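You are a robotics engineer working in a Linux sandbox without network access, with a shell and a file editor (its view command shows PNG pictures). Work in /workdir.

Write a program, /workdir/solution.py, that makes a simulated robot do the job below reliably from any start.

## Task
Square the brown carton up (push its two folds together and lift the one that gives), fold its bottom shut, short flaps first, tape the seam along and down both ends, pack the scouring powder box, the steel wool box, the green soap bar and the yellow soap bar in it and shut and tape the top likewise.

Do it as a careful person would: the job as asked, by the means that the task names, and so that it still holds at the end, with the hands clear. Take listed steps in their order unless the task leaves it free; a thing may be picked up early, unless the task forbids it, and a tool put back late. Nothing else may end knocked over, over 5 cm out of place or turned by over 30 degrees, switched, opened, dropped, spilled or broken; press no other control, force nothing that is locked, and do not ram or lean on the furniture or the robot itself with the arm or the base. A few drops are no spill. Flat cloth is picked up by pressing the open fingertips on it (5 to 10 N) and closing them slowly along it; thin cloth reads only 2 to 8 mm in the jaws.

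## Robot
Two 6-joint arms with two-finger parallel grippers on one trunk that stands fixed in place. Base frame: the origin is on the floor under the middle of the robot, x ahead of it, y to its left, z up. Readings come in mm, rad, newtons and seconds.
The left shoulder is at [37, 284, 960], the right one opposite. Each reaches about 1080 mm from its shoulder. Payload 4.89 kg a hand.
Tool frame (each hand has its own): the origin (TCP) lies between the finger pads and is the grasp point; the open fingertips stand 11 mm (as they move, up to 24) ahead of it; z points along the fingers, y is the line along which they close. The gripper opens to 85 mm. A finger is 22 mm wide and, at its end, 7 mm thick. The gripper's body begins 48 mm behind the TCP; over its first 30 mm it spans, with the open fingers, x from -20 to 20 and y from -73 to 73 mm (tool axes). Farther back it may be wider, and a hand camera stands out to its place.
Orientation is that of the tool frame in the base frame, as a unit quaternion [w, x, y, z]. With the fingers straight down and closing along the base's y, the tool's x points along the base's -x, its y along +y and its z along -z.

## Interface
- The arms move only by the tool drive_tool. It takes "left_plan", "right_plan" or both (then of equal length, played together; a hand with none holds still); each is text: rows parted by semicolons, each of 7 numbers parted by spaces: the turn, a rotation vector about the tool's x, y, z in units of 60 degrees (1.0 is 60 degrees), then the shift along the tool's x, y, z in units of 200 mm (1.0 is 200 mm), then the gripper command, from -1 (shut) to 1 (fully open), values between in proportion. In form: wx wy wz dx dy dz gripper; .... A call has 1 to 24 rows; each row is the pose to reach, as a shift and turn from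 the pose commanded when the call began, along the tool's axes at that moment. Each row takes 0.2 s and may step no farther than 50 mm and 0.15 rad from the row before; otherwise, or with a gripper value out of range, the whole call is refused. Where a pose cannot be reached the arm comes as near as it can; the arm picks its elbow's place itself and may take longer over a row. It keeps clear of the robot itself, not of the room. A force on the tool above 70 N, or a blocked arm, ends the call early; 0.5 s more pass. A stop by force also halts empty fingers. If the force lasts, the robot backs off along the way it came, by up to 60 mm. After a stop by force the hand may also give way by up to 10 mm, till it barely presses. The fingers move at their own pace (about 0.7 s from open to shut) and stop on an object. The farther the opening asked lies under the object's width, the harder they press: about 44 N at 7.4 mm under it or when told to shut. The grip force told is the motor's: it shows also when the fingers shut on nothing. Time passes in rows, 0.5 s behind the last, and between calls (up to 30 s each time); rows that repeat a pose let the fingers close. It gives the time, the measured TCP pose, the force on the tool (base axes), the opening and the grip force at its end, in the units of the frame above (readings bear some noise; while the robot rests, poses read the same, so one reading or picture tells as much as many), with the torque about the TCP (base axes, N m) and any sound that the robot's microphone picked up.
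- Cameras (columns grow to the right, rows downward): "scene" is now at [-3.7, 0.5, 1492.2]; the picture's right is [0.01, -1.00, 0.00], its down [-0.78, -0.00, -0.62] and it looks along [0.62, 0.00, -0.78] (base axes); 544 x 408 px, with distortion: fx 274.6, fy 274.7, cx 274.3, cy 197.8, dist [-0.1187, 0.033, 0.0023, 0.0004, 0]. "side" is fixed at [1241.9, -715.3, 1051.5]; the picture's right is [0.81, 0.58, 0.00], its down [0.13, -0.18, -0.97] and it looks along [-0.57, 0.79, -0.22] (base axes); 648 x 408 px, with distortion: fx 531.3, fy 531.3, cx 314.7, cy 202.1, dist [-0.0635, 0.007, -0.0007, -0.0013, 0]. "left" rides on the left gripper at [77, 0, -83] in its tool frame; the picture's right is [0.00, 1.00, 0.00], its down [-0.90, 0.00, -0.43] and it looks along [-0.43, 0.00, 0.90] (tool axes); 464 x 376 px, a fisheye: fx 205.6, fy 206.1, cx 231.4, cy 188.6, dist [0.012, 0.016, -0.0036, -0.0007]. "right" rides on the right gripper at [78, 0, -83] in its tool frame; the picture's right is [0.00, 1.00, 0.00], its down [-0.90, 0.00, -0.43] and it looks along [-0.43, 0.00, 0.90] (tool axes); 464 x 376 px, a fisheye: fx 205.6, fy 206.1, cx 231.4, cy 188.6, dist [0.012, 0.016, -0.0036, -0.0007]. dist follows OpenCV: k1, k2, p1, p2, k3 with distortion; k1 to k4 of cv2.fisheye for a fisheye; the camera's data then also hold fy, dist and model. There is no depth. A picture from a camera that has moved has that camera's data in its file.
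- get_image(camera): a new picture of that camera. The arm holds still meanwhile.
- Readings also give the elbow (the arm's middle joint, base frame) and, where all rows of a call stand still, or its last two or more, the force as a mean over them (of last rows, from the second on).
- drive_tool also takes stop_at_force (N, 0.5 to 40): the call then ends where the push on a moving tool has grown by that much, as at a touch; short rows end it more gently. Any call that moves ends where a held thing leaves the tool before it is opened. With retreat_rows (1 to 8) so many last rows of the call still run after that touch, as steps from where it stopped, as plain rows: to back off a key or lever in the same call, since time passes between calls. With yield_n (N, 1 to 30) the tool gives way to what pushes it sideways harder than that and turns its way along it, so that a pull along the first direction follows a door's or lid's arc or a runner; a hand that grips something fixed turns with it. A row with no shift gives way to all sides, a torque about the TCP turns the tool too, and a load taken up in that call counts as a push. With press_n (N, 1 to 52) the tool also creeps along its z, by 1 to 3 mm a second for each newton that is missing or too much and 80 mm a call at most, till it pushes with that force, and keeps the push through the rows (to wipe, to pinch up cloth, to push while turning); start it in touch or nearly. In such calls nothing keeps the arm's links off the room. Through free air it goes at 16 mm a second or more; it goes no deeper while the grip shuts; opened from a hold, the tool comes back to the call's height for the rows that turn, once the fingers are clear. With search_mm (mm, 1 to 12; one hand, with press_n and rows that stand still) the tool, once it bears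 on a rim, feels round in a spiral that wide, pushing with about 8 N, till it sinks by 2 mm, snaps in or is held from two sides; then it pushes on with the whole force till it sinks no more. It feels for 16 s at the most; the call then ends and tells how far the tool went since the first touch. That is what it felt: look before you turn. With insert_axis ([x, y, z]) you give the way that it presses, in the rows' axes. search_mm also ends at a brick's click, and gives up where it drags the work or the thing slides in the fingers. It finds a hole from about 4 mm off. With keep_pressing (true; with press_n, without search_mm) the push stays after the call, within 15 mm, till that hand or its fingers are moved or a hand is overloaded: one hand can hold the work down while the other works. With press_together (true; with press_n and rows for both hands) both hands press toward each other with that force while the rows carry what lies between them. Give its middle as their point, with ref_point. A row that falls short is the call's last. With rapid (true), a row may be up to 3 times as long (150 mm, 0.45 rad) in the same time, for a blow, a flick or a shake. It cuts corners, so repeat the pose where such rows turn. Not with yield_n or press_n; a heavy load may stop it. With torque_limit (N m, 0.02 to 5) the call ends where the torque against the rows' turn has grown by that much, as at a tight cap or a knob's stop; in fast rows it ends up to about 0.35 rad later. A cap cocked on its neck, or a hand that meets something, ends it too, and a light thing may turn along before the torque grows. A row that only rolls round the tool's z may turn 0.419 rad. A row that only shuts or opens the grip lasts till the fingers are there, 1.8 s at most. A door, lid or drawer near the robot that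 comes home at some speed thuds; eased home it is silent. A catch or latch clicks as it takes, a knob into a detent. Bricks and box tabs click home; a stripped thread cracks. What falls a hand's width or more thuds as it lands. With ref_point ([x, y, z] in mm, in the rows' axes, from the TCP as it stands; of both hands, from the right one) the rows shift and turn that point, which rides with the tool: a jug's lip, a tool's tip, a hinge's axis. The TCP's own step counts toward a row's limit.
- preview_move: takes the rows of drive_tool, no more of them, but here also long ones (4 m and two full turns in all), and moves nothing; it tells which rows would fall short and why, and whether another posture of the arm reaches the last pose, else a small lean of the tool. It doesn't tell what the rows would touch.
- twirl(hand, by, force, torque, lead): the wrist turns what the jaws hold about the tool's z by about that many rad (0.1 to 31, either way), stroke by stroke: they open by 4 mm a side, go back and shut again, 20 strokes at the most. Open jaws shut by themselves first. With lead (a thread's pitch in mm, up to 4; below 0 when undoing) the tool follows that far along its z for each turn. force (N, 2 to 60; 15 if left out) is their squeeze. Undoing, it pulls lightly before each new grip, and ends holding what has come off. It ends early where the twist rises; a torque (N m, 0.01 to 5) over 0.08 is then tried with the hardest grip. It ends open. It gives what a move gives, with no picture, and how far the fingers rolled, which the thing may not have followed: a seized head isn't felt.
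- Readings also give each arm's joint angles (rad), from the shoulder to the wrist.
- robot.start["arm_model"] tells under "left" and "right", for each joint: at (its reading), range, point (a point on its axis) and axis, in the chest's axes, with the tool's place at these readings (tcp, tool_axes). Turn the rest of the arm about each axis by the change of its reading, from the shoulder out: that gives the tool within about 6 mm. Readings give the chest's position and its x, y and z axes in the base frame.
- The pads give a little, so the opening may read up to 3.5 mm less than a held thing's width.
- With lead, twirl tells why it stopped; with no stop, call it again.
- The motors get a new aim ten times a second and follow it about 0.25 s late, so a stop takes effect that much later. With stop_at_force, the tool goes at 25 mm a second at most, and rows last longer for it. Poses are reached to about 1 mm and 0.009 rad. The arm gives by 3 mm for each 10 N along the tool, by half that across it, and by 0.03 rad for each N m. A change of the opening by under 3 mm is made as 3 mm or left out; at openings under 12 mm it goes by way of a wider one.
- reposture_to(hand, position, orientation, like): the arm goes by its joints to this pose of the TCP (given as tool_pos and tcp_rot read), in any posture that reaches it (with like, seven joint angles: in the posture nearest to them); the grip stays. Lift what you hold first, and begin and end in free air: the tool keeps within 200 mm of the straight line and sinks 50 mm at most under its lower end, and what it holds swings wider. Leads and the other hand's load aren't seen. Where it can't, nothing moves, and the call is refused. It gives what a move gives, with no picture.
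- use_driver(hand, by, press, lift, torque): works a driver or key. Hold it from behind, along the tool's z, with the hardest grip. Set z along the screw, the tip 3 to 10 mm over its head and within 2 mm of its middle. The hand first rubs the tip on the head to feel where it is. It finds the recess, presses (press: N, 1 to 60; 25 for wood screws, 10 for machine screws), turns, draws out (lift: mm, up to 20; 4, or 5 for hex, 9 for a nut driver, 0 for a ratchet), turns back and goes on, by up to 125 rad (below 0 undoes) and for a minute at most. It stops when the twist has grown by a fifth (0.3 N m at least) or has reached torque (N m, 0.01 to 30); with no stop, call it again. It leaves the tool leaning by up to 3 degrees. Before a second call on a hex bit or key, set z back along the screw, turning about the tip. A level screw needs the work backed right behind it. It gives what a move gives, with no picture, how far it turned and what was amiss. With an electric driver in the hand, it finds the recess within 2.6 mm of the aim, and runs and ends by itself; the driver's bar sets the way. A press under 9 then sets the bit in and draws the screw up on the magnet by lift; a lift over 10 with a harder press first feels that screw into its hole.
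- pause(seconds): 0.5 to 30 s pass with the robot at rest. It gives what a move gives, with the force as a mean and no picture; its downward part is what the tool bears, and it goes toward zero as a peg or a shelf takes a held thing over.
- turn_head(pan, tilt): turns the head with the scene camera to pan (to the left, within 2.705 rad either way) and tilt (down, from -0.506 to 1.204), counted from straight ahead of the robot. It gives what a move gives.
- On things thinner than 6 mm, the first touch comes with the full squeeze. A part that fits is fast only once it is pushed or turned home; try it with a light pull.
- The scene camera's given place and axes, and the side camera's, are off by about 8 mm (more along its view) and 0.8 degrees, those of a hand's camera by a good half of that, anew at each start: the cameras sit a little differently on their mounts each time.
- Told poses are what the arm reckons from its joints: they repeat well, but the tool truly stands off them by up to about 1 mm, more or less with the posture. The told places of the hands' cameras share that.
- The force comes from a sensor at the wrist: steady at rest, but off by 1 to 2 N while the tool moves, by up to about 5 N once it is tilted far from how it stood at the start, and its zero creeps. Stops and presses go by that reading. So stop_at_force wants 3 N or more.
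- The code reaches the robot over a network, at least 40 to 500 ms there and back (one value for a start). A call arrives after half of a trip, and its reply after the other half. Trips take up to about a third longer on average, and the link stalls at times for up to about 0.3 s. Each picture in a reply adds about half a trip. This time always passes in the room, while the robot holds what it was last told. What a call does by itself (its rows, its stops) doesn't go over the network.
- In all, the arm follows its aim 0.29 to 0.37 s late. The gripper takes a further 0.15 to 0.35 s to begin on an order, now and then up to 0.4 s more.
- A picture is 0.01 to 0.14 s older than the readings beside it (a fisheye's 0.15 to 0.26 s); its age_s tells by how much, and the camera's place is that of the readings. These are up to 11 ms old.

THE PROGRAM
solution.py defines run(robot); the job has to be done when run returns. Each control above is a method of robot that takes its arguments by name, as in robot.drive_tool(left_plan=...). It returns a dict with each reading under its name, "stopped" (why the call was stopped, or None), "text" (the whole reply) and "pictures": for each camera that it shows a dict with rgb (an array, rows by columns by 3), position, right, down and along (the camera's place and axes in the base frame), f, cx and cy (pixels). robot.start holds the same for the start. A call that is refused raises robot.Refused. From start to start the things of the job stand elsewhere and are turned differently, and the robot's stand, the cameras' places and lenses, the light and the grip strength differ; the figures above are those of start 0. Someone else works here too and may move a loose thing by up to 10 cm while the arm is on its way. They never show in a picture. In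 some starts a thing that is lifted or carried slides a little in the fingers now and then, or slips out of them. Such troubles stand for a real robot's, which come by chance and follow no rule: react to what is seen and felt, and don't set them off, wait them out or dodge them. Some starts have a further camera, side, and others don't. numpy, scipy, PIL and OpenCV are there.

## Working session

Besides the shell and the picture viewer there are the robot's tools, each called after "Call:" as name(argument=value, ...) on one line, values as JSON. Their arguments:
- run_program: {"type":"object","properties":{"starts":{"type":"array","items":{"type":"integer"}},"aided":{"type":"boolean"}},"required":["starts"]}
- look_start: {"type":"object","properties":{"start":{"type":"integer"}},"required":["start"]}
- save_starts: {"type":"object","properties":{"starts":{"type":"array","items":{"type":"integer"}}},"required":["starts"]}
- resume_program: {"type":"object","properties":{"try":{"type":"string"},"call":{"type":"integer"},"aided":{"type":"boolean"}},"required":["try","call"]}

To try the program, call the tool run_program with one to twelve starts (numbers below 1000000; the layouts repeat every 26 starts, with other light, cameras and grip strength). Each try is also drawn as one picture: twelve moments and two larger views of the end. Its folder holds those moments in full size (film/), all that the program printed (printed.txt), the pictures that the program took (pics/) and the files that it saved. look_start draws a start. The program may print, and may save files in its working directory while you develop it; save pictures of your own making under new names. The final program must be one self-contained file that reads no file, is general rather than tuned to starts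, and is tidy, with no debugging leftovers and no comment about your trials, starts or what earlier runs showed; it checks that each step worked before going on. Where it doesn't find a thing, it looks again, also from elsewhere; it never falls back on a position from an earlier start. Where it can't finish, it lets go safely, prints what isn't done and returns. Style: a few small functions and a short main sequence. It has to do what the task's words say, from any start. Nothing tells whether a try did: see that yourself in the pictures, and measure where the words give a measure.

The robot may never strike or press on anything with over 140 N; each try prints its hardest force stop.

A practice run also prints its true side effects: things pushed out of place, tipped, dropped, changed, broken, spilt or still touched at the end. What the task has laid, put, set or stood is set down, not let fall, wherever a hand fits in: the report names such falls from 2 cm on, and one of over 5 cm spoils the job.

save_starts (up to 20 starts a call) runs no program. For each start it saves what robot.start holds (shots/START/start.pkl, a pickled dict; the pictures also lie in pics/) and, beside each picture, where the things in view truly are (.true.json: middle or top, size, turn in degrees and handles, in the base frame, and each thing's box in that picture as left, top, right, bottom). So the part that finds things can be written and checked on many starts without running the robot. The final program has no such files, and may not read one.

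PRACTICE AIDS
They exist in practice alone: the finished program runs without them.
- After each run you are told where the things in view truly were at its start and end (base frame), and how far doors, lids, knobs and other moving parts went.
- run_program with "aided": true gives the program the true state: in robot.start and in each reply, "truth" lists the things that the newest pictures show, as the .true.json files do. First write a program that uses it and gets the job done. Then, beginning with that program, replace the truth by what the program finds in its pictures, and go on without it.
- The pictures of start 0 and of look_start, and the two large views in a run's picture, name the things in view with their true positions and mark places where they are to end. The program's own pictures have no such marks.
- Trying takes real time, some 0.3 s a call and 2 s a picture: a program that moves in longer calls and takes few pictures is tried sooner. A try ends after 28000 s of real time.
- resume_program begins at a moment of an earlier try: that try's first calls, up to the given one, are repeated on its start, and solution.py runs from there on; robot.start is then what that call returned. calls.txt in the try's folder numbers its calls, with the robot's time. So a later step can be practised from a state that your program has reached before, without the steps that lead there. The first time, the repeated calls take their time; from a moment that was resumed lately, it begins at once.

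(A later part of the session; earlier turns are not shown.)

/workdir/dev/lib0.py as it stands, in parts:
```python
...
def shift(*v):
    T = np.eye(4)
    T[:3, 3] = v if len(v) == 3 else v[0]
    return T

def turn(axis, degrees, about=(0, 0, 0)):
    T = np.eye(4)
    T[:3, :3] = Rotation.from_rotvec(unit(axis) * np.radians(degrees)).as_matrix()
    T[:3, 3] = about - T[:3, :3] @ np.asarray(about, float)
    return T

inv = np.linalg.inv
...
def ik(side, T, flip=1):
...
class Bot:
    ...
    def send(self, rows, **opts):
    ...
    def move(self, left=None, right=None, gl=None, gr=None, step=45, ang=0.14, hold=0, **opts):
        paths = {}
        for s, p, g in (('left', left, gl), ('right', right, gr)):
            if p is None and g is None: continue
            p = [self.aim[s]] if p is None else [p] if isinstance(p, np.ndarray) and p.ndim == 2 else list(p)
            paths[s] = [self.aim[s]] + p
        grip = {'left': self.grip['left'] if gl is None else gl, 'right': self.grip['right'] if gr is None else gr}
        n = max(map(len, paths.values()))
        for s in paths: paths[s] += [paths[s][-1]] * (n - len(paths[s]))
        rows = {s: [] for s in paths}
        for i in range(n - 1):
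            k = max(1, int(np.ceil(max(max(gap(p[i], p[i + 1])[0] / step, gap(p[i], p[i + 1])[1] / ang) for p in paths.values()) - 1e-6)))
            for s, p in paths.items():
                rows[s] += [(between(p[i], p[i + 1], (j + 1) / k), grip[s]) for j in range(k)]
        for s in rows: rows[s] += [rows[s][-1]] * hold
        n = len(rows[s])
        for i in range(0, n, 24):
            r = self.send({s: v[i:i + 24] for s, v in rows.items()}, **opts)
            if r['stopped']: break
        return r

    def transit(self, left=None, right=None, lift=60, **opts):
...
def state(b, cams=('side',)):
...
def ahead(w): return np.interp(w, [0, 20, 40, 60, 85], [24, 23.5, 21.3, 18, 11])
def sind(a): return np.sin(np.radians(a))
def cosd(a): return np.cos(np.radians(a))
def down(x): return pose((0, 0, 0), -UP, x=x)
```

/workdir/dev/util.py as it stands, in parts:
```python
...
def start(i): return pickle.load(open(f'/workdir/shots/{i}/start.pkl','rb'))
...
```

View /workdir/tmp/a.png

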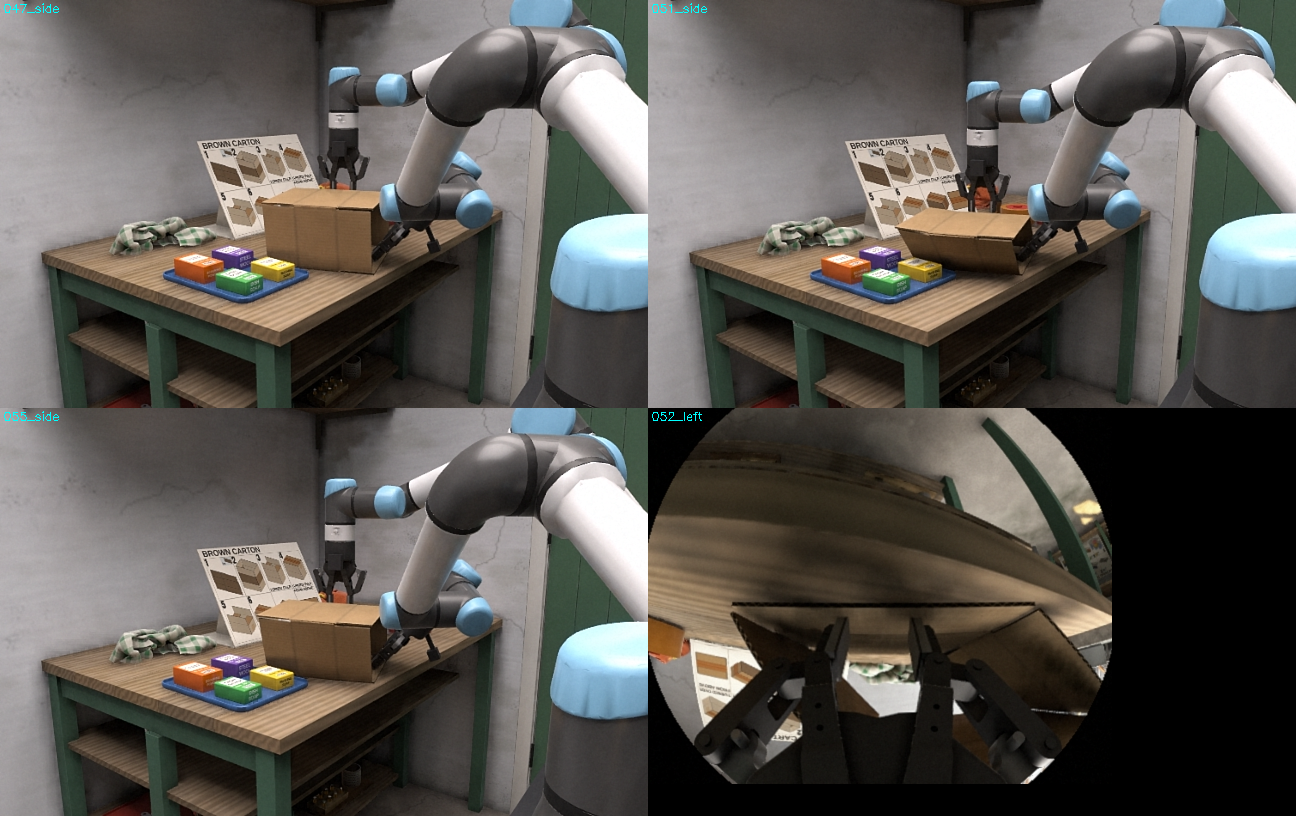

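```bash
cd /workdir && python3 - <<'EOF'
s=open('dev/lib0.py').read()
s=s.replace("""        for i in range(0, n, 24):
            r = self.send({s: v[i:i + 24] for s, v in rows.items()}, **opts)
            if r['stopped']: break
        return r
""","""        i = 0
        while i < n:
            r = self.send({s: v[i:i + 24] for s, v in rows.items()}, **opts)
            if r['stopped'] and 'held thing left' in r['stopped']:
                i += int(r['stopped'].split()[3]) - 1
                return self.move(**{s: [T for T, g in v[i:]] for s, v in rows.items()}, gl=gl, gr=gr, step=step, ang=ang, **opts)
            if r['stopped']: break
            i += 24
        return r
""")
open('dev/lib0.py','w').write(s)
EOF
cat > dev/e6.py <<'EOF'
def frame(b):
    state(b, ('side', 'left'))
    c = b.T['brown carton']
    return shift(c['centre'][0], c['centre'][1], 747) @ turn(Z, c['yaw']) @ shift(-110, 0, 0)

def run(robot):
    b = Bot(robot)
    F = frame(b)
    def R(x, z, t=0): return F @ shift(x, 0, z) @ turn(Y, t) @ down(X) @ shift(11, 0, 10 - ahead(40))
    def push(th, r=135):
        p = np.array([220, 4]) + r * np.array([cosd(th), sind(th)]) + 4 * np.array([sind(th), -cosd(th)])
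        if th < 90: p = np.array([220 + 150 * cosd(th) + 4 * sind(th), 4 + 150 * sind(th) - 15])
        return R(p[0], p[1] + 10)
    b.move(right=[push(t) for t in np.linspace(105, 65, 5)])
    state(b)
    robot.pause(seconds=5); state(b)
    for dwell in (0, 0, 10):
        b.move(right=[push(t) for t in np.linspace(70, 135, 7)], hold=1)
        state(b)
        if dwell: r = robot.pause(seconds=dwell); print(r['right_wrist_force'])
        b.move(right=[push(t) for t in np.linspace(130, 65, 7)])
        state(b)
EOF
cat dev/lib0.py dev/e6.py > solution.py
```

```text
(no output)
```

Call:
resume_program(try="018_start10", call=45, aided=true)

```text
start 10: the program ran to its end; ended at 111 s after 19 calls; force stops 0; side effects: carton front bottom is still touched; picture: runs/019_start10/film.png
truly, at the start (base frame, mm): brown carton middle [706.0, -158.0, 749.0], turned -83.0 degrees; scouring powder box middle [884.0, 152.0, 770.0], turned -92.0 degrees; brown carton inside top [662.0, -164.0, 826.0], turned -83.0 degrees; steel wool box middle [882.0, 52.0, 769.0], turned -88.0 degrees; green soap bar middle [760.0, 154.0, 766.0], turned -89.0 degrees; yellow soap bar middle [758.0, 54.0, 766.0], turned -94.0 degrees; brown carton back bottom flap middle [636.0, -318.0, 758.0], turned to 0.0 degrees (shut 90.0, open 0.0); brown carton right bottom flap middle [644.0, -352.0, 752.0], turned to -0.0 degrees (shut 90.0, open 0.0); brown carton back wall middle [724.0, -307.0, 758.0], turned to 178.0 degrees (shut 90.0, open 0.0); brown carton front bottom flap middle [618.0, -169.0, 749.0], turned to 0.0 degrees (shut 90.0, open 0.0); brown carton left bottom flap middle [618.0, -134.0, 755.0], turned to 0.0 degrees (shut 90.0,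 open 0.0); brown carton back top flap middle [813.0, -296.0, 758.0], turned to 0.0 degrees (shut 90.0, open 0.0); brown carton left wall middle [702.0, -123.0, 755.0], turned to 2.0 degrees (shut 90.0, open 0.0); red tape gun middle [817.0, -515.0, 776.0], turned 3.0 degrees; brown carton left top flap middle [786.0, -113.0, 755.0], turned to 0.0 degrees (shut 90.0, open 0.0)
truly, at the end (base frame, mm): brown carton middle [743.0, -136.0, 749.0], turned -70.0 degrees; scouring powder box middle [883.0, 165.0, 770.0], turned -93.0 degrees; brown carton inside top [701.0, -151.0, 826.0], turned -70.0 degrees; steel wool box middle [880.0, 66.0, 769.0], turned -89.0 degrees; green soap bar middle [759.0, 169.0, 766.0], turned -89.0 degrees; yellow soap bar middle [756.0, 69.0, 766.0], turned -94.0 degrees; brown carton front bottom flap middle [659.0, -166.0, 749.0], turned to -0.0 degrees (shut 90.0, open 0.0); brown carton right wall middle [779.0, -238.0, 826.0], turned to 92.4 degrees (shut 90.0, open 0.0); brown carton right bottom flap middle [699.0, -267.0, 826.0], turned to -0.0 degrees (shut 90.0, open 0.0); brown carton right top flap middle [859.0, -209.0, 826.0], turned to -0.1 degrees (shut 90.0, open 0.0); brown carton back bottom flap middle [657.0, -160.0, 903.0], turned to 0.0 degrees (shut 90.0, open 0.0); brown carton left bottom flap middle [624.0, -56.0, 826.0], turned to 0.0 degrees (shut 90.0, open 0.0); brown carton back wall middle [741.0, -130.0, 903.0], turned to 87.6 degrees (shut 90.0, open 0.0); brown carton left wall middle [704.0, -27.0, 826.0], turned to 92.4 degrees (shut 90.0, open 0.0); brown carton front top flap middle [826.0, -106.0, 749.0], turned to 0.1 degrees (shut 90.0, open 0.0); brown carton back top flap middle [824.0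, -100.0, 903.0], turned to -1.3 degrees (shut 90.0, open 0.0)
truly, parts that move: brown carton back bottom flap turns from 90 (shut) to 0 (open) degrees: 0 at the start, 0 to 0 on the way, 0 at the end; brown carton right bottom flap turns from 90 (shut) to 0 (open) degrees: -0 at the start, -0 to -0 on the way, -0 at the end; brown carton back wall turns from 90 (shut) to 0 (open) degrees: 178 at the start, 45 to 178 on the way, 87.6 at the end; brown carton front bottom flap turns from 90 (shut) to 0 (open) degrees: 0 at the start, 0 to 1.2 on the way, -0 at the end; brown carton left bottom flap turns from 90 (shut) to 0 (open) degrees: 0 at the start, 0 to 0 on the way, 0 at the end; brown carton back top flap turns from 90 (shut) to 0 (open) degrees: 0 at the start, -4.6 to 0.5 on the way, -1.3 at the end; brown carton left wall turns from 90 (shut) to 0 (open) degrees: 2 at the start, 2 to 135 on the way, 92.4 at the end; brown carton left top flap turns from 90 (shut) to 0 (open) degrees: 0 at the start, 0 to 8.5 on the way, 4.6 at the end
   STATE carton [743.0, -134.0, 750.0] y-69.0 t1 bato=-1.3 bawa=67.6 frbo=1.2 frto=0.1 lewa=112.5 rito=-0.1 riwa=112.5
t=72.7 n=5 | r p[ 810. -309.  893.] err[-0.3  0.1 -0.6] 0.004 F[0.3 0.7 0.2] w39.2  
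   STATE carton [743.0, -134.0, 749.0] y-69.0 t0 bato=-1.3 bawa=94.8 frto=0.1 lewa=85.2 rito=-0.1 riwa=85.2
   STATE carton [743.0, -134.0, 749.0] y-69.0 t0 bato=-1.3 bawa=95.0 frto=0.1 lewa=85.0 rito=-0.1 riwa=85.0
t=82.6 n=8 | r p[ 754. -161.  871.] err[ 0.3 -0.7  0.2] 0.008 F[ 1.  -3.3  1.3] w39.6  
   STATE carton [743.0, -135.0, 749.0] y-70.0 t0 bato=-2.6 bawa=45.0 frbo=0.4 frto=0.1 lewa=135.0 rito=-0.1 riwa=135.0
t=85.7 n=7 | r p[ 810. -310.  893.] err[-0.4  0.  -0.2] 0.004 F[-0.7  0.2  0. ] w39.2  
   STATE carton [743.0, -135.0, 749.0] y-70.0 t0 bato=-1.3 bawa=91.1 frto=0.1 lewa=88.9 rito=-0.1 riwa=88.9
t=89.0 n=8 | r p[ 754. -161.  871.] err[ 0.4 -0.9  0.6] 0.009 F[ 1.  -3.7  1.7] w39.2  
   STATE carton [743.0, -136.0, 749.0] y-70.0 t0 bato=-2.1 bawa=45.0 frbo=0.4 frto=0.1 lewa=135.0 rito=-0.1 riwa=135.0
t=92.2 n=7 | r p[ 810. -310.  892.] err[-0.7 -0.2 -0.8] 0.005 F[0.4 0.3 0. ] w39.2  
   STATE carton [743.0, -136.0, 749.0] y-70.0 t0 bato=-1.3 bawa=89.4 frto=0.1 lewa=90.6 rito=-0.1 riwa=90.6
t=95.5 n=8 | r p[ 754. -162.  871.] err[ 0.9 -1.   0.8] 0.009 F[ 1.  -3.7  1.8] w39.2  
   STATE carton [743.0, -136.0, 749.0] y-70.0 t0 bato=-2.1 bawa=45.0 frbo=0.4 frto=0.1 lewa=135.0 rito=-0.1 riwa=135.0
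[1.3, -2.6, 1.6]
t=109.6 n=7 | r p[ 810. -309.  892.] err[-0.2  0.2 -0.7] 0.004 F[-0.3  0.7  0. ] w39.2  
   STATE carton [743.0, -136.0, 749.0] y-70.0 t0 bato=-1.3 bawa=87.6 frto=0.1 lewa=92.4 rito=-0.1 riwa=92.4
```

```bash
cd /workdir
tail -2 runs/019_start10/calls.txt; cat > dev/e7.py <<'EOF'
def frame(b):
    state(b, ('side', 'left'))
    c = b.T['brown carton']
    return shift(c['centre'][0], c['centre'][1], 747) @ turn(Z, c['yaw']) @ shift(-110, 0, 0)

def run(robot):
    b = Bot(robot)
    F = frame(b)
    b.move(left=shift(0,0,15) @ b.aim['left'] @ shift(0, 0, -70), right=shift(0, -200, 150) @ b.aim['right'])
    F = frame(b)
    P = F @ shift(-2, -108, 75) @ turn(X, 48) @ down(-Y)
    b.move(left=[shift(-F[:3,1]*60) @ P], gl=30)
    b.move(left=P)
    b.move(gl=0, hold=3)
    state(b, ('side', 'left'))
    # roll about the top flap's edge, sliding it toward the robot
    def roll(t): return F @ shift(0, -190 * t / 90, 0) @ turn(X, -t, (0, 126.5, 2)) @ inv(F) @ P
    b.move(left=[roll(t) for t in np.linspace(5, 45, 8)])
    state(b, ('side', 'left'))
    b.move(left=[roll(t) for t in np.linspace(50, 90, 8)])
    state(b, ('side', 'left', 'scene'))
    for n, t in b.T.items():
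        if 'carton' in n: print(n, t['centre'], t.get('pivot'))
EOF
cat dev/lib0.py dev/e7.py > solution.py
```

```text
63 109.6 s drive_tool
64 110.0 s get_image
```

Call:
resume_program(try="019_start10", call=64, aided=true)

```text
start 10: the program crashed; ended at 129 s after 14 calls; force stops 0; side effects: carton left bottom is still touched; picture: runs/020_start10/film.png
truly, at the start (base frame, mm): brown carton middle [706.0, -158.0, 749.0], turned -83.0 degrees; scouring powder box middle [884.0, 152.0, 770.0], turned -92.0 degrees; brown carton inside top [662.0, -164.0, 826.0], turned -83.0 degrees; steel wool box middle [882.0, 52.0, 769.0], turned -88.0 degrees; green soap bar middle [760.0, 154.0, 766.0], turned -89.0 degrees; yellow soap bar middle [758.0, 54.0, 766.0], turned -94.0 degrees; brown carton back bottom flap middle [636.0, -318.0, 758.0], turned to 0.0 degrees (shut 90.0, open 0.0); brown carton right bottom flap middle [644.0, -352.0, 752.0], turned to -0.0 degrees (shut 90.0, open 0.0); brown carton back wall middle [724.0, -307.0, 758.0], turned to 178.0 degrees (shut 90.0, open 0.0); brown carton front bottom flap middle [618.0, -169.0, 749.0], turned to 0.0 degrees (shut 90.0, open 0.0); brown carton left bottom flap middle [618.0, -134.0, 755.0], turned to 0.0 degrees (shut 90.0, open 0.0); brown carton back top flap middle [813.0, -296.0, 758.0], turned to 0.0 degrees (shut 90.0, open 0.0); brown carton left wall middle [702.0, -123.0, 755.0], turned to 2.0 degrees (shut 90.0, open 0.0); red tape gun middle [817.0, -515.0, 776.0], turned 3.0 degrees; brown carton left top flap middle [786.0, -113.0, 755.0], turned to 0.0 degrees (shut 90.0, open 0.0)
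truly, at the end (base frame, mm): brown carton middle [694.0, -151.0, 873.0], turned -63.0 degrees; scouring powder box middle [883.0, 165.0, 770.0], turned -93.0 degrees; brown carton inside top [757.0, -120.0, 928.0], turned -63.0 degrees; steel wool box middle [880.0, 66.0, 769.0], turned -89.0 degrees; green soap bar middle [759.0, 169.0, 766.0], turned -89.0 degrees; yellow soap bar middle [756.0, 69.0, 766.0], turned -94.0 degrees; brown carton left bottom flap middle [705.0, -30.0, 968.0], turned to -1.2 degrees (shut 90.0, open 0.0); brown carton left wall middle [716.0, -25.0, 884.0], turned to 83.5 degrees (shut 90.0, open 0.0); brown carton front bottom flap middle [684.0, -157.0, 961.0], turned to 0.0 degrees (shut 90.0, open 0.0); brown carton back bottom flap middle [826.0, -104.0, 982.0], turned to 0.0 degrees (shut 90.0, open 0.0); brown carton back wall middle [837.0, -99.0, 894.0], turned to 96.5 degrees (shut 90.0, open 0.0); brown carton left top flap middle [726.0, -20.0, 800.0], turned to 1.4 degrees (shut 90.0, open 0.0); brown carton right bottom flap middle [805.0, -231.0, 967.0], turned to -0.0 degrees (shut 90.0, open 0.0); brown carton front top flap middle [705.0, -145.0, 785.0], turned to 0.9 degrees (shut 90.0, open 0.0); brown carton back top flap middle [848.0, -93.0, 806.0], turned to -1.3 degrees (shut 90.0, open 0.0); brown carton right wall middle [816.0, -225.0, 883.0], turned to 83.5 degrees (shut 90.0, open 0.0)
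truly, parts that move: brown carton back bottom flap turns from 90 (shut) to 0 (open) degrees: 0 at the start, 0 to 0 on the way, 0 at the end; brown carton right bottom flap turns from 90 (shut) to 0 (open) degrees: -0 at the start, -0 to -0 on the way, -0 at the end; brown carton back wall turns from 90 (shut) to 0 (open) degrees: 178 at the start, 45 to 178 on the way, 96.5 at the end; brown carton front bottom flap turns from 90 (shut) to 0 (open) degrees: 0 at the start, 0 to 1.2 on the way, 0 at the end; brown carton left bottom flap turns from 90 (shut) to 0 (open) degrees: 0 at the start, -1.6 to 0.1 on the way, -1.2 at the end; brown carton back top flap turns from 90 (shut) to 0 (open) degrees: 0 at the start, -2.6 to 0 on the way, -1.3 at the end; brown carton left wall turns from 90 (shut) to 0 (open) degrees: 2 at the start, 2 to 135 on the way, 83.5 at the end; brown carton left top flap turns from 90 (shut) to 0 (open) degrees: 0 at the start, 0 to 1.4 on the way, 1.4 at the end
   STATE carton [743.0, -136.0, 749.0] y-70.0 t0 bato=-1.3 bawa=87.6 frto=0.1 lewa=92.4 rito=-0.1 riwa=92.4
t=114.1 n=6 | l p[ 587. -194.  840.] err[ 0.5  0.1 -0.9] 0.000 F[1.  0.1 0. ] w40.0 | r p[ 811. -510. 1042.] err[ 0.7 -0.5 -0.2] 0.000 F[0.4 0.6 0.1] w39.2  
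   STATE carton [743.0, -136.0, 749.0] y-70.0 t0 bato=-1.3 bawa=87.6 frto=0.1 lewa=92.4 riwa=92.4
t=117.0 n=3 | l p[548. -88. 821.] err[ 0.7  0.4 -0.9] 0.008 F[ 0.7 -0.4  0.5] w30.0  
t=118.5 n=2 | l p[604. -68. 822.] err[ 0.7  0.1 -0.3] 0.006 F[-0.6 -0.4  0.3] w30.0  
t=121.0 n=4 | l p[604. -67. 822.] err[ 0.8  0.3 -0.4] 0.005 F[-0.4 -0.2  0.6] w3.7  
   STATE carton [743.0, -136.0, 749.0] y-70.0 t0 bato=-1.3 bawa=90.2 frto=0.1 lebo=0.1 leto=1.4 lewa=89.8 riwa=89.8
t=124.9 n=8 | l p[627. -59. 966.] err[ 0.   0.3 -0.2] 0.004 F[ 0.4  0.9 -1.2] w3.7  
   STATE carton [692.0, -153.0, 837.0] y-69.0 t45 bato=-1.3 bawa=90.6 frto=0.9 lebo=-1.5 leto=1.4 lewa=89.4 riwa=89.4
t=128.6 n=8 | l p[699. -32. 990.] err[-14.9  -4.7   6.8] 0.133 F[ 1.   1.2 -1.7] w3.7  {'left hand out of reach, approached as far as the arm can': 'row 7 (row 7: joint 3 at its end (1 is at the shoulder); short by 5.0 mm and 0.035 rad)'}
Traceback (most recent call last):
  File "solution.py", line 208, in run
    b.move(left=[roll(t) for t in np.linspace(50, 90, 8)])
    ~~~~~~^^^^^^^^^^^^^^^^^^^^^^^^^^^^^^^^^^^^^^^^^^^^^^^^
  File "solution.py", line 148, in move
    r = self.send({s: v[i:i + 24] for s, v in rows.items()}, **opts)
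  File "solution.py", line 127, in send
    assert not any('out of reach' in k for k in r), 'reach'
           ^^^^^^^^^^^^^^^^^^^^^^^^^^^^^^^^^^^^^^^
AssertionError: reach
```

```bash
cd /workdir && tail -1 runs/020_start10/calls.txt; cat >> dev/lib0.py <<'EOF'
def upside(b, cams=('side', 'scene')):
    """frame at table under carton centre, x = u (left wall -> right wall), z up"""
    state(b, cams)
    c = b.T['brown carton']
    F = shift(c['centre'][0], c['centre'][1], 747) @ turn(Z, c['yaw'])
    return F @ shift(0, 77, 0)
EOF
cat > dev/e8.py <<'EOF'
def run(robot):
    b = Bot(robot)
    F = shift(743, -136, 747) @ turn(Z, -70) @ shift(-110, 0, 0)
    P = F @ shift(-2, -108, 75) @ turn(X, 48) @ down(-Y)
    def roll(t): return F @ shift(0, -215 * t / 90, 0) @ turn(X, -t, (0, 126.5, 2)) @ inv(F) @ P
    b.move(left=shift(0,0,-2.5) @ roll(90))
    G = upside(b, ('side', 'left', 'scene'))
    for n, t in b.T.items():
        if 'carton' in n: print(n, t['centre'], t.get('pivot'))
    def R(x, z, t=0): return G @ shift(x, 0, z) @ turn(Y, t) @ down(X) @ shift(11, 0, -ahead(40))
    def push(th, r=50):
        return R(112 - r * sind(th) + 2 * cosd(th), 173 + r * cosd(th) + 2 * sind(th))
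    b.transit(right=shift(G[:3,0]*20) @ push(0))
    for th in (30, 60, 90, 120):
        b.move(right=[push(t) for t in np.linspace(0, th, 6)], hold=2); state(b)
        b.move(right=[push(t) for t in np.linspace(th, -8, 6)]); state(b)
EOF
cat dev/lib0.py dev/e8.py > solution.py
```

```text
78 128.6 s drive_tool
```

Call:
resume_program(try="020_start10", call=78, aided=true)

```text
start 10: the program crashed; ended at 130 s after 1 calls; force stops 0; side effects: carton left bottom is still touched; picture: runs/021_start10/film.png
truly, at the start (base frame, mm): brown carton middle [706.0, -158.0, 749.0], turned -83.0 degrees; scouring powder box middle [884.0, 152.0, 770.0], turned -92.0 degrees; brown carton inside top [662.0, -164.0, 826.0], turned -83.0 degrees; steel wool box middle [882.0, 52.0, 769.0], turned -88.0 degrees; green soap bar middle [760.0, 154.0, 766.0], turned -89.0 degrees; yellow soap bar middle [758.0, 54.0, 766.0], turned -94.0 degrees; brown carton back bottom flap middle [636.0, -318.0, 758.0], turned to 0.0 degrees (shut 90.0, open 0.0); brown carton right bottom flap middle [644.0, -352.0, 752.0], turned to -0.0 degrees (shut 90.0, open 0.0); brown carton back wall middle [724.0, -307.0, 758.0], turned to 178.0 degrees (shut 90.0, open 0.0); brown carton front bottom flap middle [618.0, -169.0, 749.0], turned to 0.0 degrees (shut 90.0, open 0.0); brown carton left bottom flap middle [618.0, -134.0, 755.0], turned to 0.0 degrees (shut 90.0, open 0.0); brown carton back top flap middle [813.0, -296.0, 758.0], turned to 0.0 degrees (shut 90.0, open 0.0); brown carton left wall middle [702.0, -123.0, 755.0], turned to 2.0 degrees (shut 90.0, open 0.0); red tape gun middle [817.0, -515.0, 776.0], turned 3.0 degrees; brown carton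 left top flap middle [786.0, -113.0, 755.0], turned to 0.0 degrees (shut 90.0, open 0.0)
truly, at the end (base frame, mm): brown carton middle [692.0, -152.0, 873.0], turned -63.0 degrees; scouring powder box middle [883.0, 165.0, 770.0], turned -93.0 degrees; brown carton inside top [755.0, -119.0, 926.0], turned -63.0 degrees; steel wool box middle [880.0, 66.0, 769.0], turned -89.0 degrees; green soap bar middle [759.0, 169.0, 766.0], turned -89.0 degrees; yellow soap bar middle [756.0, 69.0, 766.0], turned -94.0 degrees; brown carton left bottom flap middle [703.0, -30.0, 966.0], turned to -1.1 degrees (shut 90.0, open 0.0); brown carton left wall middle [712.0, -26.0, 882.0], turned to 82.7 degrees (shut 90.0, open 0.0); brown carton front bottom flap middle [682.0, -157.0, 961.0], turned to 0.0 degrees (shut 90.0, open 0.0); brown carton back bottom flap middle [825.0, -104.0, 979.0], turned to 0.0 degrees (shut 90.0, open 0.0); brown carton back wall middle [835.0, -99.0, 891.0], turned to 97.3 degrees (shut 90.0, open 0.0); brown carton left top flap middle [721.0, -22.0, 797.0], turned to 1.4 degrees (shut 90.0, open 0.0); brown carton right bottom flap middle [805.0, -229.0, 966.0], turned to -0.0 degrees (shut 90.0, open 0.0); brown carton front top flap middle [703.0, -146.0, 785.0], turned to 3.0 degrees (shut 90.0, open 0.0); brown carton back top flap middle [845.0, -94.0, 803.0], turned to -1.3 degrees (shut 90.0, open 0.0); brown carton right wall middle [815.0, -225.0, 882.0], turned to 82.7 degrees (shut 90.0, open 0.0)
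truly, parts that move: brown carton back bottom flap turns from 90 (shut) to 0 (open) degrees: 0 at the start, 0 to 0 on the way, 0 at the end; brown carton right bottom flap turns from 90 (shut) to 0 (open) degrees: -0 at the start, -0 to -0 on the way, -0 at the end; brown carton back wall turns from 90 (shut) to 0 (open) degrees: 178 at the start, 87.6 to 178 on the way, 97.3 at the end; brown carton front bottom flap turns from 90 (shut) to 0 (open) degrees: 0 at the start, 0 to 0 on the way, 0 at the end; brown carton left bottom flap turns from 90 (shut) to 0 (open) degrees: 0 at the start, -1.6 to 0.1 on the way, -1.1 at the end; brown carton back top flap turns from 90 (shut) to 0 (open) degrees: 0 at the start, -1.3 to 0 on the way, -1.3 at the end; brown carton left wall turns from 90 (shut) to 0 (open) degrees: 2 at the start, 2 to 92.4 on the way, 82.7 at the end; brown carton left top flap turns from 90 (shut) to 0 (open) degrees: 0 at the start, 0 to 1.4 on the way, 1.4 at the end
t=129.8 n=1 | l p[697. -32. 988.] err[6.6 4.  7.2] 0.115 F[2.1 0.2 0.8] w3.7  
Traceback (most recent call last):
  File "solution.py", line 200, in run
    b.move(left=shift(0,0,-2.5) @ roll(90))
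    ~~~~~~^^^^^^^^^^^^^^^^^^^^^^^^^^^^^^^^^
  File "solution.py", line 148, in move
    r = self.send({s: v[i:i + 24] for s, v in rows.items()}, **opts)
  File "solution.py", line 127, in send
    assert not any('out of reach' in k for k in r), 'reach'
           ^^^^^^^^^^^^^^^^^^^^^^^^^^^^^^^^^^^^^^^
AssertionError: reach
```

```bash
cd /workdir && cat > tmp/t.py <<'EOF'
exec(open('dev/lib0.py').read())
F = shift(743, -136, 747) @ turn(Z, -70) @ shift(-110, 0, 0)
P = F @ shift(-2, -108, 75) @ turn(X, 48) @ down(-Y)
def roll(t,s=215): return F @ shift(0, -s * t / 90, 0) @ turn(X, -t, (0, 126.5, 2)) @ inv(F) @ P
for t in (0,45,60,70,80,85,90): print(t, roll(t)[:3,3], roll(t)[:3,2], ik('left', roll(t)), ik('left', roll(t),-1))
import pickle
s=pickle.load(open('shots/10/start.pkl','rb'))
print(s['arm_model']['left'])
EOF
python3 tmp/t.py
```

```text
0 [603.21 -67.69 822.  ] [ 0.7   0.25 -0.67] [0.77 0.83 0.   1.63 2.91 2.3  0.94] [ 0.77  1.07  0.    0.85 -0.77 -2.3  -2.2 ]
45 [615.24 -63.31 966.44] [ 0.05  0.02 -1.  ] [0.55 0.6  0.   1.24 1.88 1.61 0.9 ] None
60 [638.1  -54.99 988.58] [-0.2  -0.07 -0.98] [0.46 0.7  0.   0.98 1.54 1.42 0.8 ] None
70 [655.52 -48.65 994.33] [-0.35 -0.13 -0.93] [0.41 0.82 0.   0.76 1.29 1.31 0.72] None
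80 [673.27 -42.19 992.61] [-0.5  -0.18 -0.85] [0.36 0.99 0.   0.47 1.01 1.22 0.63] None
85 [681.89 -39.06 988.97] [-0.57 -0.21 -0.8 ] [0.34 1.13 0.   0.22 0.81 1.18 0.58] None
90 [690.13 -36.06 983.5 ] [-0.63 -0.23 -0.74] None None
{'at': [0.11432, -0.0288, 0.0, 1.84464, 1.81514, 1.56957, 0.11484], 'range': [[-2.96706, 2.96706], [-1.65806, 1.95477], [0.0, 0.0], [0.03491, 2.86234], [-1.15192, 4.76475], [-2.96706, 2.96706], [-3.05433, 3.05433]], 'point': [[60.0, 420.0, 0.0], [44.3, 282.9, 0.0], [44.3, 282.9, 0.0], [47.0, 414.4, 424.8], [424.8, 371.1, 329.7], [410.4, 244.9, 329.7], [509.6, 233.4, 229.6]], 'axis': [[0.0, 0.0, -1.0], [0.114, 0.9935, 0.0], [0.0, 0.0, 0.0], [0.114, 0.9935, 0.0], [-0.114, -0.9935, 0.0], [0.9935, -0.114, -0.0007], [0.0008, 0.0012, 1.0]], 'slides': [False, False, False, False, False, False, False], 'tcp': [509.5, 233.2, 87.6], 'tool_axes': [[-1.0, -0.0005, 0.0008], [-0.0005, 1.0, -0.0012], [-0.0008, -0.0012, -1.0]]}
```

```bash
cd /workdir && cat > dev/e8.py <<'EOF'
def run(robot):
    b = Bot(robot)
    F = shift(743, -136, 747) @ turn(Z, -70) @ shift(-110, 0, 0)
    P = F @ shift(-2, -108, 75) @ turn(X, 48) @ down(-Y)
    def roll(t):
        T = F @ shift(0, -190 * t / 90, 0) @ turn(X, -t, (0, 126.5, 2)) @ inv(F) @ P
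        s = (t - 45) / 45
        return shift(-50 * s, -90 * s, -2 * s) @ turn(Z, 45 * s, T[:3, 3]) @ T
    b.move(left=[roll(t) for t in np.linspace(50, 90, 12)])
    G = upside(b, ('side', 'left', 'scene'))
    for n, t in b.T.items():
        if 'carton' in n: print(n, t['centre'], t.get('pivot'))
    def R(x, z, t=0): return G @ shift(x, 0, z) @ turn(Y, t) @ down(X) @ shift(11, 0, -ahead(40))
    def push(th, r=50):
        return R(112 - r * sind(th) + 2 * cosd(th), 173 + r * cosd(th) + 2 * sind(th))
    b.transit(right=shift(G[:3,0]*20) @ push(0))
    for th in (30, 60, 90, 120):
        b.move(right=[push(t) for t in np.linspace(0, th, 6)], hold=2); state(b)
        b.move(right=[push(t) for t in np.linspace(th, -8, 6)]); state(b)
EOF
cat dev/lib0.py dev/e8.py > solution.py; grep -n '' runs/020_start10/calls.txt | tail -5
```

```text
74:74 122.0 s get_image
75:75 124.9 s drive_tool
76:76 125.4 s get_image
77:77 126.0 s get_image
78:78 128.6 s drive_tool
```

Call:
resume_program(try="020_start10", call=77, aided=true)

```text
start 10: the program crashed; ended at 132 s after 4 calls; force stops 0; side effects: carton left bottom is still touched; picture: runs/022_start10/film.png
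truly, at the start (base frame, mm): brown carton middle [706.0, -158.0, 749.0], turned -83.0 degrees; scouring powder box middle [884.0, 152.0, 770.0], turned -92.0 degrees; brown carton inside top [662.0, -164.0, 826.0], turned -83.0 degrees; steel wool box middle [882.0, 52.0, 769.0], turned -88.0 degrees; green soap bar middle [760.0, 154.0, 766.0], turned -89.0 degrees; yellow soap bar middle [758.0, 54.0, 766.0], turned -94.0 degrees; brown carton back bottom flap middle [636.0, -318.0, 758.0], turned to 0.0 degrees (shut 90.0, open 0.0); brown carton right bottom flap middle [644.0, -352.0, 752.0], turned to -0.0 degrees (shut 90.0, open 0.0); brown carton back wall middle [724.0, -307.0, 758.0], turned to 178.0 degrees (shut 90.0, open 0.0); brown carton front bottom flap middle [618.0, -169.0, 749.0], turned to 0.0 degrees (shut 90.0, open 0.0); brown carton left bottom flap middle [618.0, -134.0, 755.0], turned to 0.0 degrees (shut 90.0, open 0.0); brown carton back top flap middle [813.0, -296.0, 758.0], turned to 0.0 degrees (shut 90.0, open 0.0); brown carton left wall middle [702.0, -123.0, 755.0], turned to 2.0 degrees (shut 90.0, open 0.0); red tape gun middle [817.0, -515.0, 776.0], turned 3.0 degrees; brown carton left top flap middle [786.0, -113.0, 755.0], turned to 0.0 degrees (shut 90.0, open 0.0)
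truly, at the end (base frame, mm): brown carton middle [739.0, -218.0, 874.0], turned -18.0 degrees; scouring powder box middle [883.0, 165.0, 770.0], turned -93.0 degrees; brown carton inside top [763.0, -145.0, 918.0], turned -18.0 degrees; steel wool box middle [880.0, 66.0, 769.0], turned -89.0 degrees; green soap bar middle [759.0, 169.0, 766.0], turned -89.0 degrees; yellow soap bar middle [756.0, 69.0, 766.0], turned -94.0 degrees; brown carton left bottom flap middle [665.0, -114.0, 959.0], turned to 0.1 degrees (shut 90.0, open 0.0); brown carton left wall middle [665.0, -114.0, 874.0], turned to 82.8 degrees (shut 90.0, open 0.0); brown carton front bottom flap middle [739.0, -218.0, 963.0], turned to 0.0 degrees (shut 90.0, open 0.0); brown carton back bottom flap middle [804.0, -79.0, 963.0], turned to 0.0 degrees (shut 90.0, open 0.0); brown carton back wall middle [804.0, -79.0, 874.0], turned to 97.2 degrees (shut 90.0, open 0.0); brown carton left top flap middle [666.0, -115.0, 789.0], turned to 1.4 degrees (shut 90.0, open 0.0); brown carton right bottom flap middle [878.0, -183.0, 959.0], turned to -0.0 degrees (shut 90.0, open 0.0); brown carton front top flap middle [740.0, -217.0, 785.0], turned to 1.6 degrees (shut 90.0, open 0.0); brown carton back top flap middle [804.0, -78.0, 785.0], turned to -1.2 degrees (shut 90.0, open 0.0); brown carton right wall middle [878.0, -183.0, 874.0], turned to 82.8 degrees (shut 90.0, open 0.0)
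truly, parts that move: brown carton back bottom flap turns from 90 (shut) to 0 (open) degrees: 0 at the start, 0 to 0 on the way, 0 at the end; brown carton right bottom flap turns from 90 (shut) to 0 (open) degrees: -0 at the start, -0 to -0 on the way, -0 at the end; brown carton back wall turns from 90 (shut) to 0 (open) degrees: 178 at the start, 87.6 to 178 on the way, 97.2 at the end; brown carton front bottom flap turns from 90 (shut) to 0 (open) degrees: 0 at the start, 0 to 0 on the way, 0 at the end; brown carton left bottom flap turns from 90 (shut) to 0 (open) degrees: 0 at the start, -1.6 to 0.1 on the way, 0.1 at the end; brown carton back top flap turns from 90 (shut) to 0 (open) degrees: 0 at the start, -1.3 to 0 on the way, -1.2 at the end; brown carton left wall turns from 90 (shut) to 0 (open) degrees: 2 at the start, 2 to 92.4 on the way, 82.8 at the end; brown carton left top flap turns from 90 (shut) to 0 (open) degrees: 0 at the start, 0 to 1.4 on the way, 1.4 at the end
t=129.6 n=12 | l p[ 664. -118.  982.] err[-0.   0.   0.2] 0.004 F[ 1.9  1.8 -0.3] w3.7  
   STATE carton [739.0, -218.0, 874.0] y-18.0 t90 bato=-1.2 bawa=97.2 frto=1.6 lebo=0.1 leto=1.4 lewa=82.8 riwa=82.8
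brown carton [739.0, -218.0, 874.0] None
Traceback (most recent call last):
  File "solution.py", line 206, in run
    if 'carton' in n: print(n, t['centre'], t.get('pivot'))
                               ~^^^^^^^^^^
KeyError: 'centre'
```

```bash
cd /workdir && cat > dev/e8.py <<'EOF'
def run(robot):
    b = Bot(robot)
    b.move(left=turn(Z, -14, b.aim['left'][:3,3]) @ b.aim['left'])
    b.move(left=turn(Z, 5, b.aim['left'][:3,3]) @ b.aim['left'])
    G = upside(b, ('side', 'left', 'scene'))
    def R(x, z, t=0): return G @ shift(x, 0, z) @ turn(Y, t) @ down(X) @ shift(11, 0, -ahead(40))
    def push(th, r=50):
        return R(112 - r * sind(th) + 2 * cosd(th), 173 + r * cosd(th) + 2 * sind(th))
    b.transit(right=shift(G[:3,0]*15) @ push(0), lift=45)
    for th in (30, 60, 90, 120):
        b.move(right=[push(t) for t in np.linspace(0, th, 6)], hold=2); state(b, ('side','scene'))
        b.move(right=[push(t) for t in np.linspace(th, -8, 6)]); state(b, ('side','scene'))
EOF
cat dev/lib0.py dev/e8.py > solution.py; tail -4 runs/022_start10/calls.txt
```

```text
78 129.6 s drive_tool
79 130.0 s get_image
80 130.7 s get_image
81 131.4 s get_image
```

Call:
resume_program(try="022_start10", call=78, aided=true)

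```text
start 10: the program ran to its end; ended at 169 s after 30 calls; force stops 0; side effects: carton left bottom is still touched; picture: runs/023_start10/film.png
truly, at the start (base frame, mm): brown carton middle [706.0, -158.0, 749.0], turned -83.0 degrees; scouring powder box middle [884.0, 152.0, 770.0], turned -92.0 degrees; brown carton inside top [662.0, -164.0, 826.0], turned -83.0 degrees; steel wool box middle [882.0, 52.0, 769.0], turned -88.0 degrees; green soap bar middle [760.0, 154.0, 766.0], turned -89.0 degrees; yellow soap bar middle [758.0, 54.0, 766.0], turned -94.0 degrees; brown carton back bottom flap middle [636.0, -318.0, 758.0], turned to 0.0 degrees (shut 90.0, open 0.0); brown carton right bottom flap middle [644.0, -352.0, 752.0], turned to -0.0 degrees (shut 90.0, open 0.0); brown carton back wall middle [724.0, -307.0, 758.0], turned to 178.0 degrees (shut 90.0, open 0.0); brown carton front bottom flap middle [618.0, -169.0, 749.0], turned to 0.0 degrees (shut 90.0, open 0.0); brown carton left bottom flap middle [618.0, -134.0, 755.0], turned to 0.0 degrees (shut 90.0, open 0.0); brown carton back top flap middle [813.0, -296.0, 758.0], turned to 0.0 degrees (shut 90.0, open 0.0); brown carton left wall middle [702.0, -123.0, 755.0], turned to 2.0 degrees (shut 90.0, open 0.0); red tape gun middle [817.0, -515.0, 776.0], turned 3.0 degrees; brown carton left top flap middle [786.0, -113.0, 755.0], turned to 0.0 degrees (shut 90.0, open 0.0)
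truly, at the end (base frame, mm): brown carton middle [718.0, -237.0, 874.0], turned -31.0 degrees; scouring powder box middle [883.0, 165.0, 770.0], turned -93.0 degrees; brown carton inside top [758.0, -171.0, 918.0], turned -31.0 degrees; steel wool box middle [880.0, 66.0, 769.0], turned -89.0 degrees; green soap bar middle [759.0, 169.0, 766.0], turned -89.0 degrees; yellow soap bar middle [756.0, 69.0, 766.0], turned -94.0 degrees; brown carton left bottom flap middle [666.0, -115.0, 959.0], turned to 0.1 degrees (shut 90.0, open 0.0); brown carton right bottom flap middle [827.0, -211.0, 933.0], turned to 71.1 degrees (shut 90.0, open 0.0); brown carton left wall middle [666.0, -115.0, 874.0], turned to 87.3 degrees (shut 90.0, open 0.0); brown carton right wall middle [857.0, -231.0, 874.0], turned to 87.3 degrees (shut 90.0, open 0.0); brown carton front bottom flap middle [718.0, -237.0, 963.0], turned to 0.0 degrees (shut 90.0, open 0.0); brown carton back bottom flap middle [805.0, -108.0, 962.0], turned to -1.5 degrees (shut 90.0, open 0.0); brown carton back wall middle [804.0, -109.0, 874.0], turned to 92.7 degrees (shut 90.0, open 0.0); brown carton left top flap middle [667.0, -115.0, 789.0], turned to 1.4 degrees (shut 90.0, open 0.0); brown carton right top flap middle [857.0, -231.0, 789.0], turned to -0.1 degrees (shut 90.0, open 0.0); brown carton front top flap middle [719.0, -236.0, 785.0], turned to 0.8 degrees (shut 90.0, open 0.0)
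truly, parts that move: brown carton back bottom flap turns from 90 (shut) to 0 (open) degrees: 0 at the start, -3.3 to 0 on the way, -1.5 at the end; brown carton right bottom flap turns from 90 (shut) to 0 (open) degrees: -0 at the start, -0 to 128 on the way, 71.1 at the end; brown carton back wall turns from 90 (shut) to 0 (open) degrees: 178 at the start, 92.7 to 178 on the way, 92.7 at the end; brown carton front bottom flap turns from 90 (shut) to 0 (open) degrees: 0 at the start, 0 to 0 on the way, 0 at the end; brown carton left bottom flap turns from 90 (shut) to 0 (open) degrees: 0 at the start, 0 to 2.6 on the way, 0.1 at the end; brown carton back top flap turns from 90 (shut) to 0 (open) degrees: 0 at the start, -1.2 to 0.1 on the way, 0.1 at the end; brown carton left wall turns from 90 (shut) to 0 (open) degrees: 2 at the start, 2 to 87.3 on the way, 87.3 at the end; brown carton left top flap turns from 90 (shut) to 0 (open) degrees: 0 at the start, 0 to 1.4 on the way, 1.4 at the end
t=131.2 n=2 | l p[ 664. -118.  982.] err[0.4 0.1 0. ] 0.007 F[ 2.2  0.6 -1.1] w3.7  
t=132.5 n=1 | l p[ 664. -118.  982.] err[0.2 0.1 0. ] 0.003 F[ 2.5  0.8 -0.2] w3.7  
   STATE carton [722.0, -230.0, 874.0] y-28.0 t90 bato=-0.8 bawa=96.5 frto=1.0 lebo=0.2 leto=1.4 lewa=83.5 riwa=83.5
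t=138.5 n=14 | r p[ 881. -228.  991.] err[-1.1 -0.1 -0.1] 0.006 F[0.3 0.4 0.1] w39.2  
t=141.1 n=8 | r p[ 847. -210.  986.] err[ 0.5 -1.   0.8] 0.003 F[ 5.7 -3.1  0.4] w39.6  
   STATE carton [720.0, -230.0, 875.0] y-28.0 t90 babo=-0.7 bato=-0.3 bawa=95.1 lebo=2.5 leto=1.4 lewa=84.9 ribo=36.3 rito=-0.1 riwa=84.9
t=144.7 n=6 | r p[ 873. -224.  991.] err[-1.6  0.5  0.4] 0.008 F[0.2 0.3 0. ] w39.2  
   STATE carton [722.0, -231.0, 874.0] y-28.0 t90 babo=-0.7 bawa=96.3 frto=1.1 lebo=0.2 leto=1.4 lewa=83.7 ribo=17.1 rito=-0.1 riwa=83.7
t=148.5 n=8 | r p[ 830. -201.  971.] err[ 0.2 -0.9  2.7] 0.004 F[ 5.8 -3.1  3.1] w39.6  
   STATE carton [721.0, -231.0, 874.0] y-28.0 t90 babo=-3.3 bato=-0.3 bawa=94.5 lebo=1.5 leto=1.4 lewa=85.5 ribo=61.2 rito=-0.1 riwa=85.5
t=151.9 n=6 | r p[ 873. -224.  991.] err[-1.2  0.1  0.4] 0.006 F[-0.3  0.3  0.3] w39.2  
   STATE carton [721.0, -232.0, 874.0] y-29.0 t90 babo=-1.5 bawa=95.4 frto=0.9 lebo=0.2 leto=1.4 lewa=84.6 ribo=31.7 rito=-0.1 riwa=84.6
t=155.8 n=8 | r p[ 822. -197.  950.] err[-0.6 -1.   6.2] 0.004 F[ 2.9 -2.9  9.3] w40.3  
   STATE carton [721.0, -233.0, 874.0] y-29.0 t90 babo=-1.8 bato=-0.3 bawa=92.7 lebo=1.1 leto=1.4 lewa=87.3 ribo=85.1 rito=-0.1 riwa=87.3
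t=160.0 n=6 | r p[ 873. -224.  991.] err[-1.2  0.5  0.2] 0.005 F[ 0.   0.6 -0.1] w40.0  
   STATE carton [719.0, -235.0, 874.0] y-30.0 t90 babo=-1.5 bawa=93.5 frto=1.2 lebo=0.2 leto=1.4 lewa=86.5 ribo=45.7 rito=-0.1 riwa=86.5
t=164.1 n=8 | r p[ 826. -198.  921.] err[-1.5  0.6  2.8] 0.005 F[-0.8 -0.1  5.6] w40.0  
   STATE carton [719.0, -236.0, 874.0] y-31.0 t90 babo=-1.7 bato=0.1 bawa=92.8 frto=0.8 lebo=0.3 lewa=87.2 ribo=128.0 rito=-0.1 riwa=87.2
t=167.6 n=6 | r p[ 873. -224.  991.] err[-1.6  0.2  0.6] 0.006 F[-0.1  0.6 -0.2] w40.0  
   STATE carton [718.0, -237.0, 874.0] y-31.0 t90 babo=-1.5 bawa=92.7 frto=0.8 lebo=0.1 leto=1.4 lewa=87.3 ribo=71.1 rito=-0.1 riwa=87.3
```

```bash
cd /workdir
cat > dev/e9.py <<'EOF'
def run(robot):
    b = Bot(robot)
    G = upside(b, ('side', 'scene'))
    def tip(a, x, z, w=40): return G @ turn(Z, a) @ shift(x, 0, z) @ down(X) @ shift(0, 0, -ahead(w))
    def edge(a, th, pre):
        d, h = (112, 173) if a % 180 == 0 else (77, 177)
        r = np.interp(th, [0, 60, 90, 140], [76, 76, 72, 72])
        return tip(a, d - r * sind(th) - np.interp(th, [90, 120], [0, 8]), h + r * cosd(th) + 2 * sind(th) - pre)
    b.move(right=[edge(0, 30, -5)] + [edge(0, t, 2) for t in np.linspace(60, 145, 8)], hold=2); state(b)
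    b.move(right=[edge(0, t, 2) for t in np.linspace(140, 60, 6)]); state(b, ('side','scene'))
    b.move(gl=30, hold=1)
    b.move(left=b.aim['left'] @ shift(0, 0, -70), right=shift(0, -200, 60) @ b.aim['right'])
    G = upside(b, ('side', 'scene'))
    b.transit(left=edge(180, 0, -6), gl=40, lift=20)
    b.move(left=edge(180, 0, 6), step=4, hold=1); state(b)
    b.move(left=[edge(180, t, 6) for t in (5, 10, 15)], hold=1); state(b)
    b.move(left=[edge(180, t, 6) for t in (20, 25, 30, 35)], hold=1); state(b)
    b.move(left=[edge(180, t, 4) for t in np.linspace(45, 135, 8)], hold=1); state(b, ('side','scene'))
    b.move(left=[edge(180, t, 0) for t in np.linspace(125, 30, 6)], hold=1); state(b, ('side','scene'))
    G = upside(b, ('side', 'scene'))
    b.transit(left=edge(90, 0, -6), lift=40)
    b.move(left=edge(90, 0, 6), step=4, hold=1); state(b)
    b.move(left=[edge(90, t, 6) for t in (5, 10, 15)], hold=1); state(b, ('side','scene'))
    b.move(left=[edge(90, t, 6) for t in (20, 25, 30, 35)], hold=1); state(b, ('side','scene'))
    b.move(left=[edge(90, t, 4) for t in np.linspace(45, 90, 5)], hold=1); state(b, ('side','scene'))
    b.move(left=[edge(90, t, -5) for t in np.linspace(80, 20, 5)], hold=1); state(b, ('side','scene'))
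EOF
cat dev/lib0.py dev/e9.py > solution.py; tail -1 runs/023_start10/calls.txt
```

```text
108 168.7 s get_image
```

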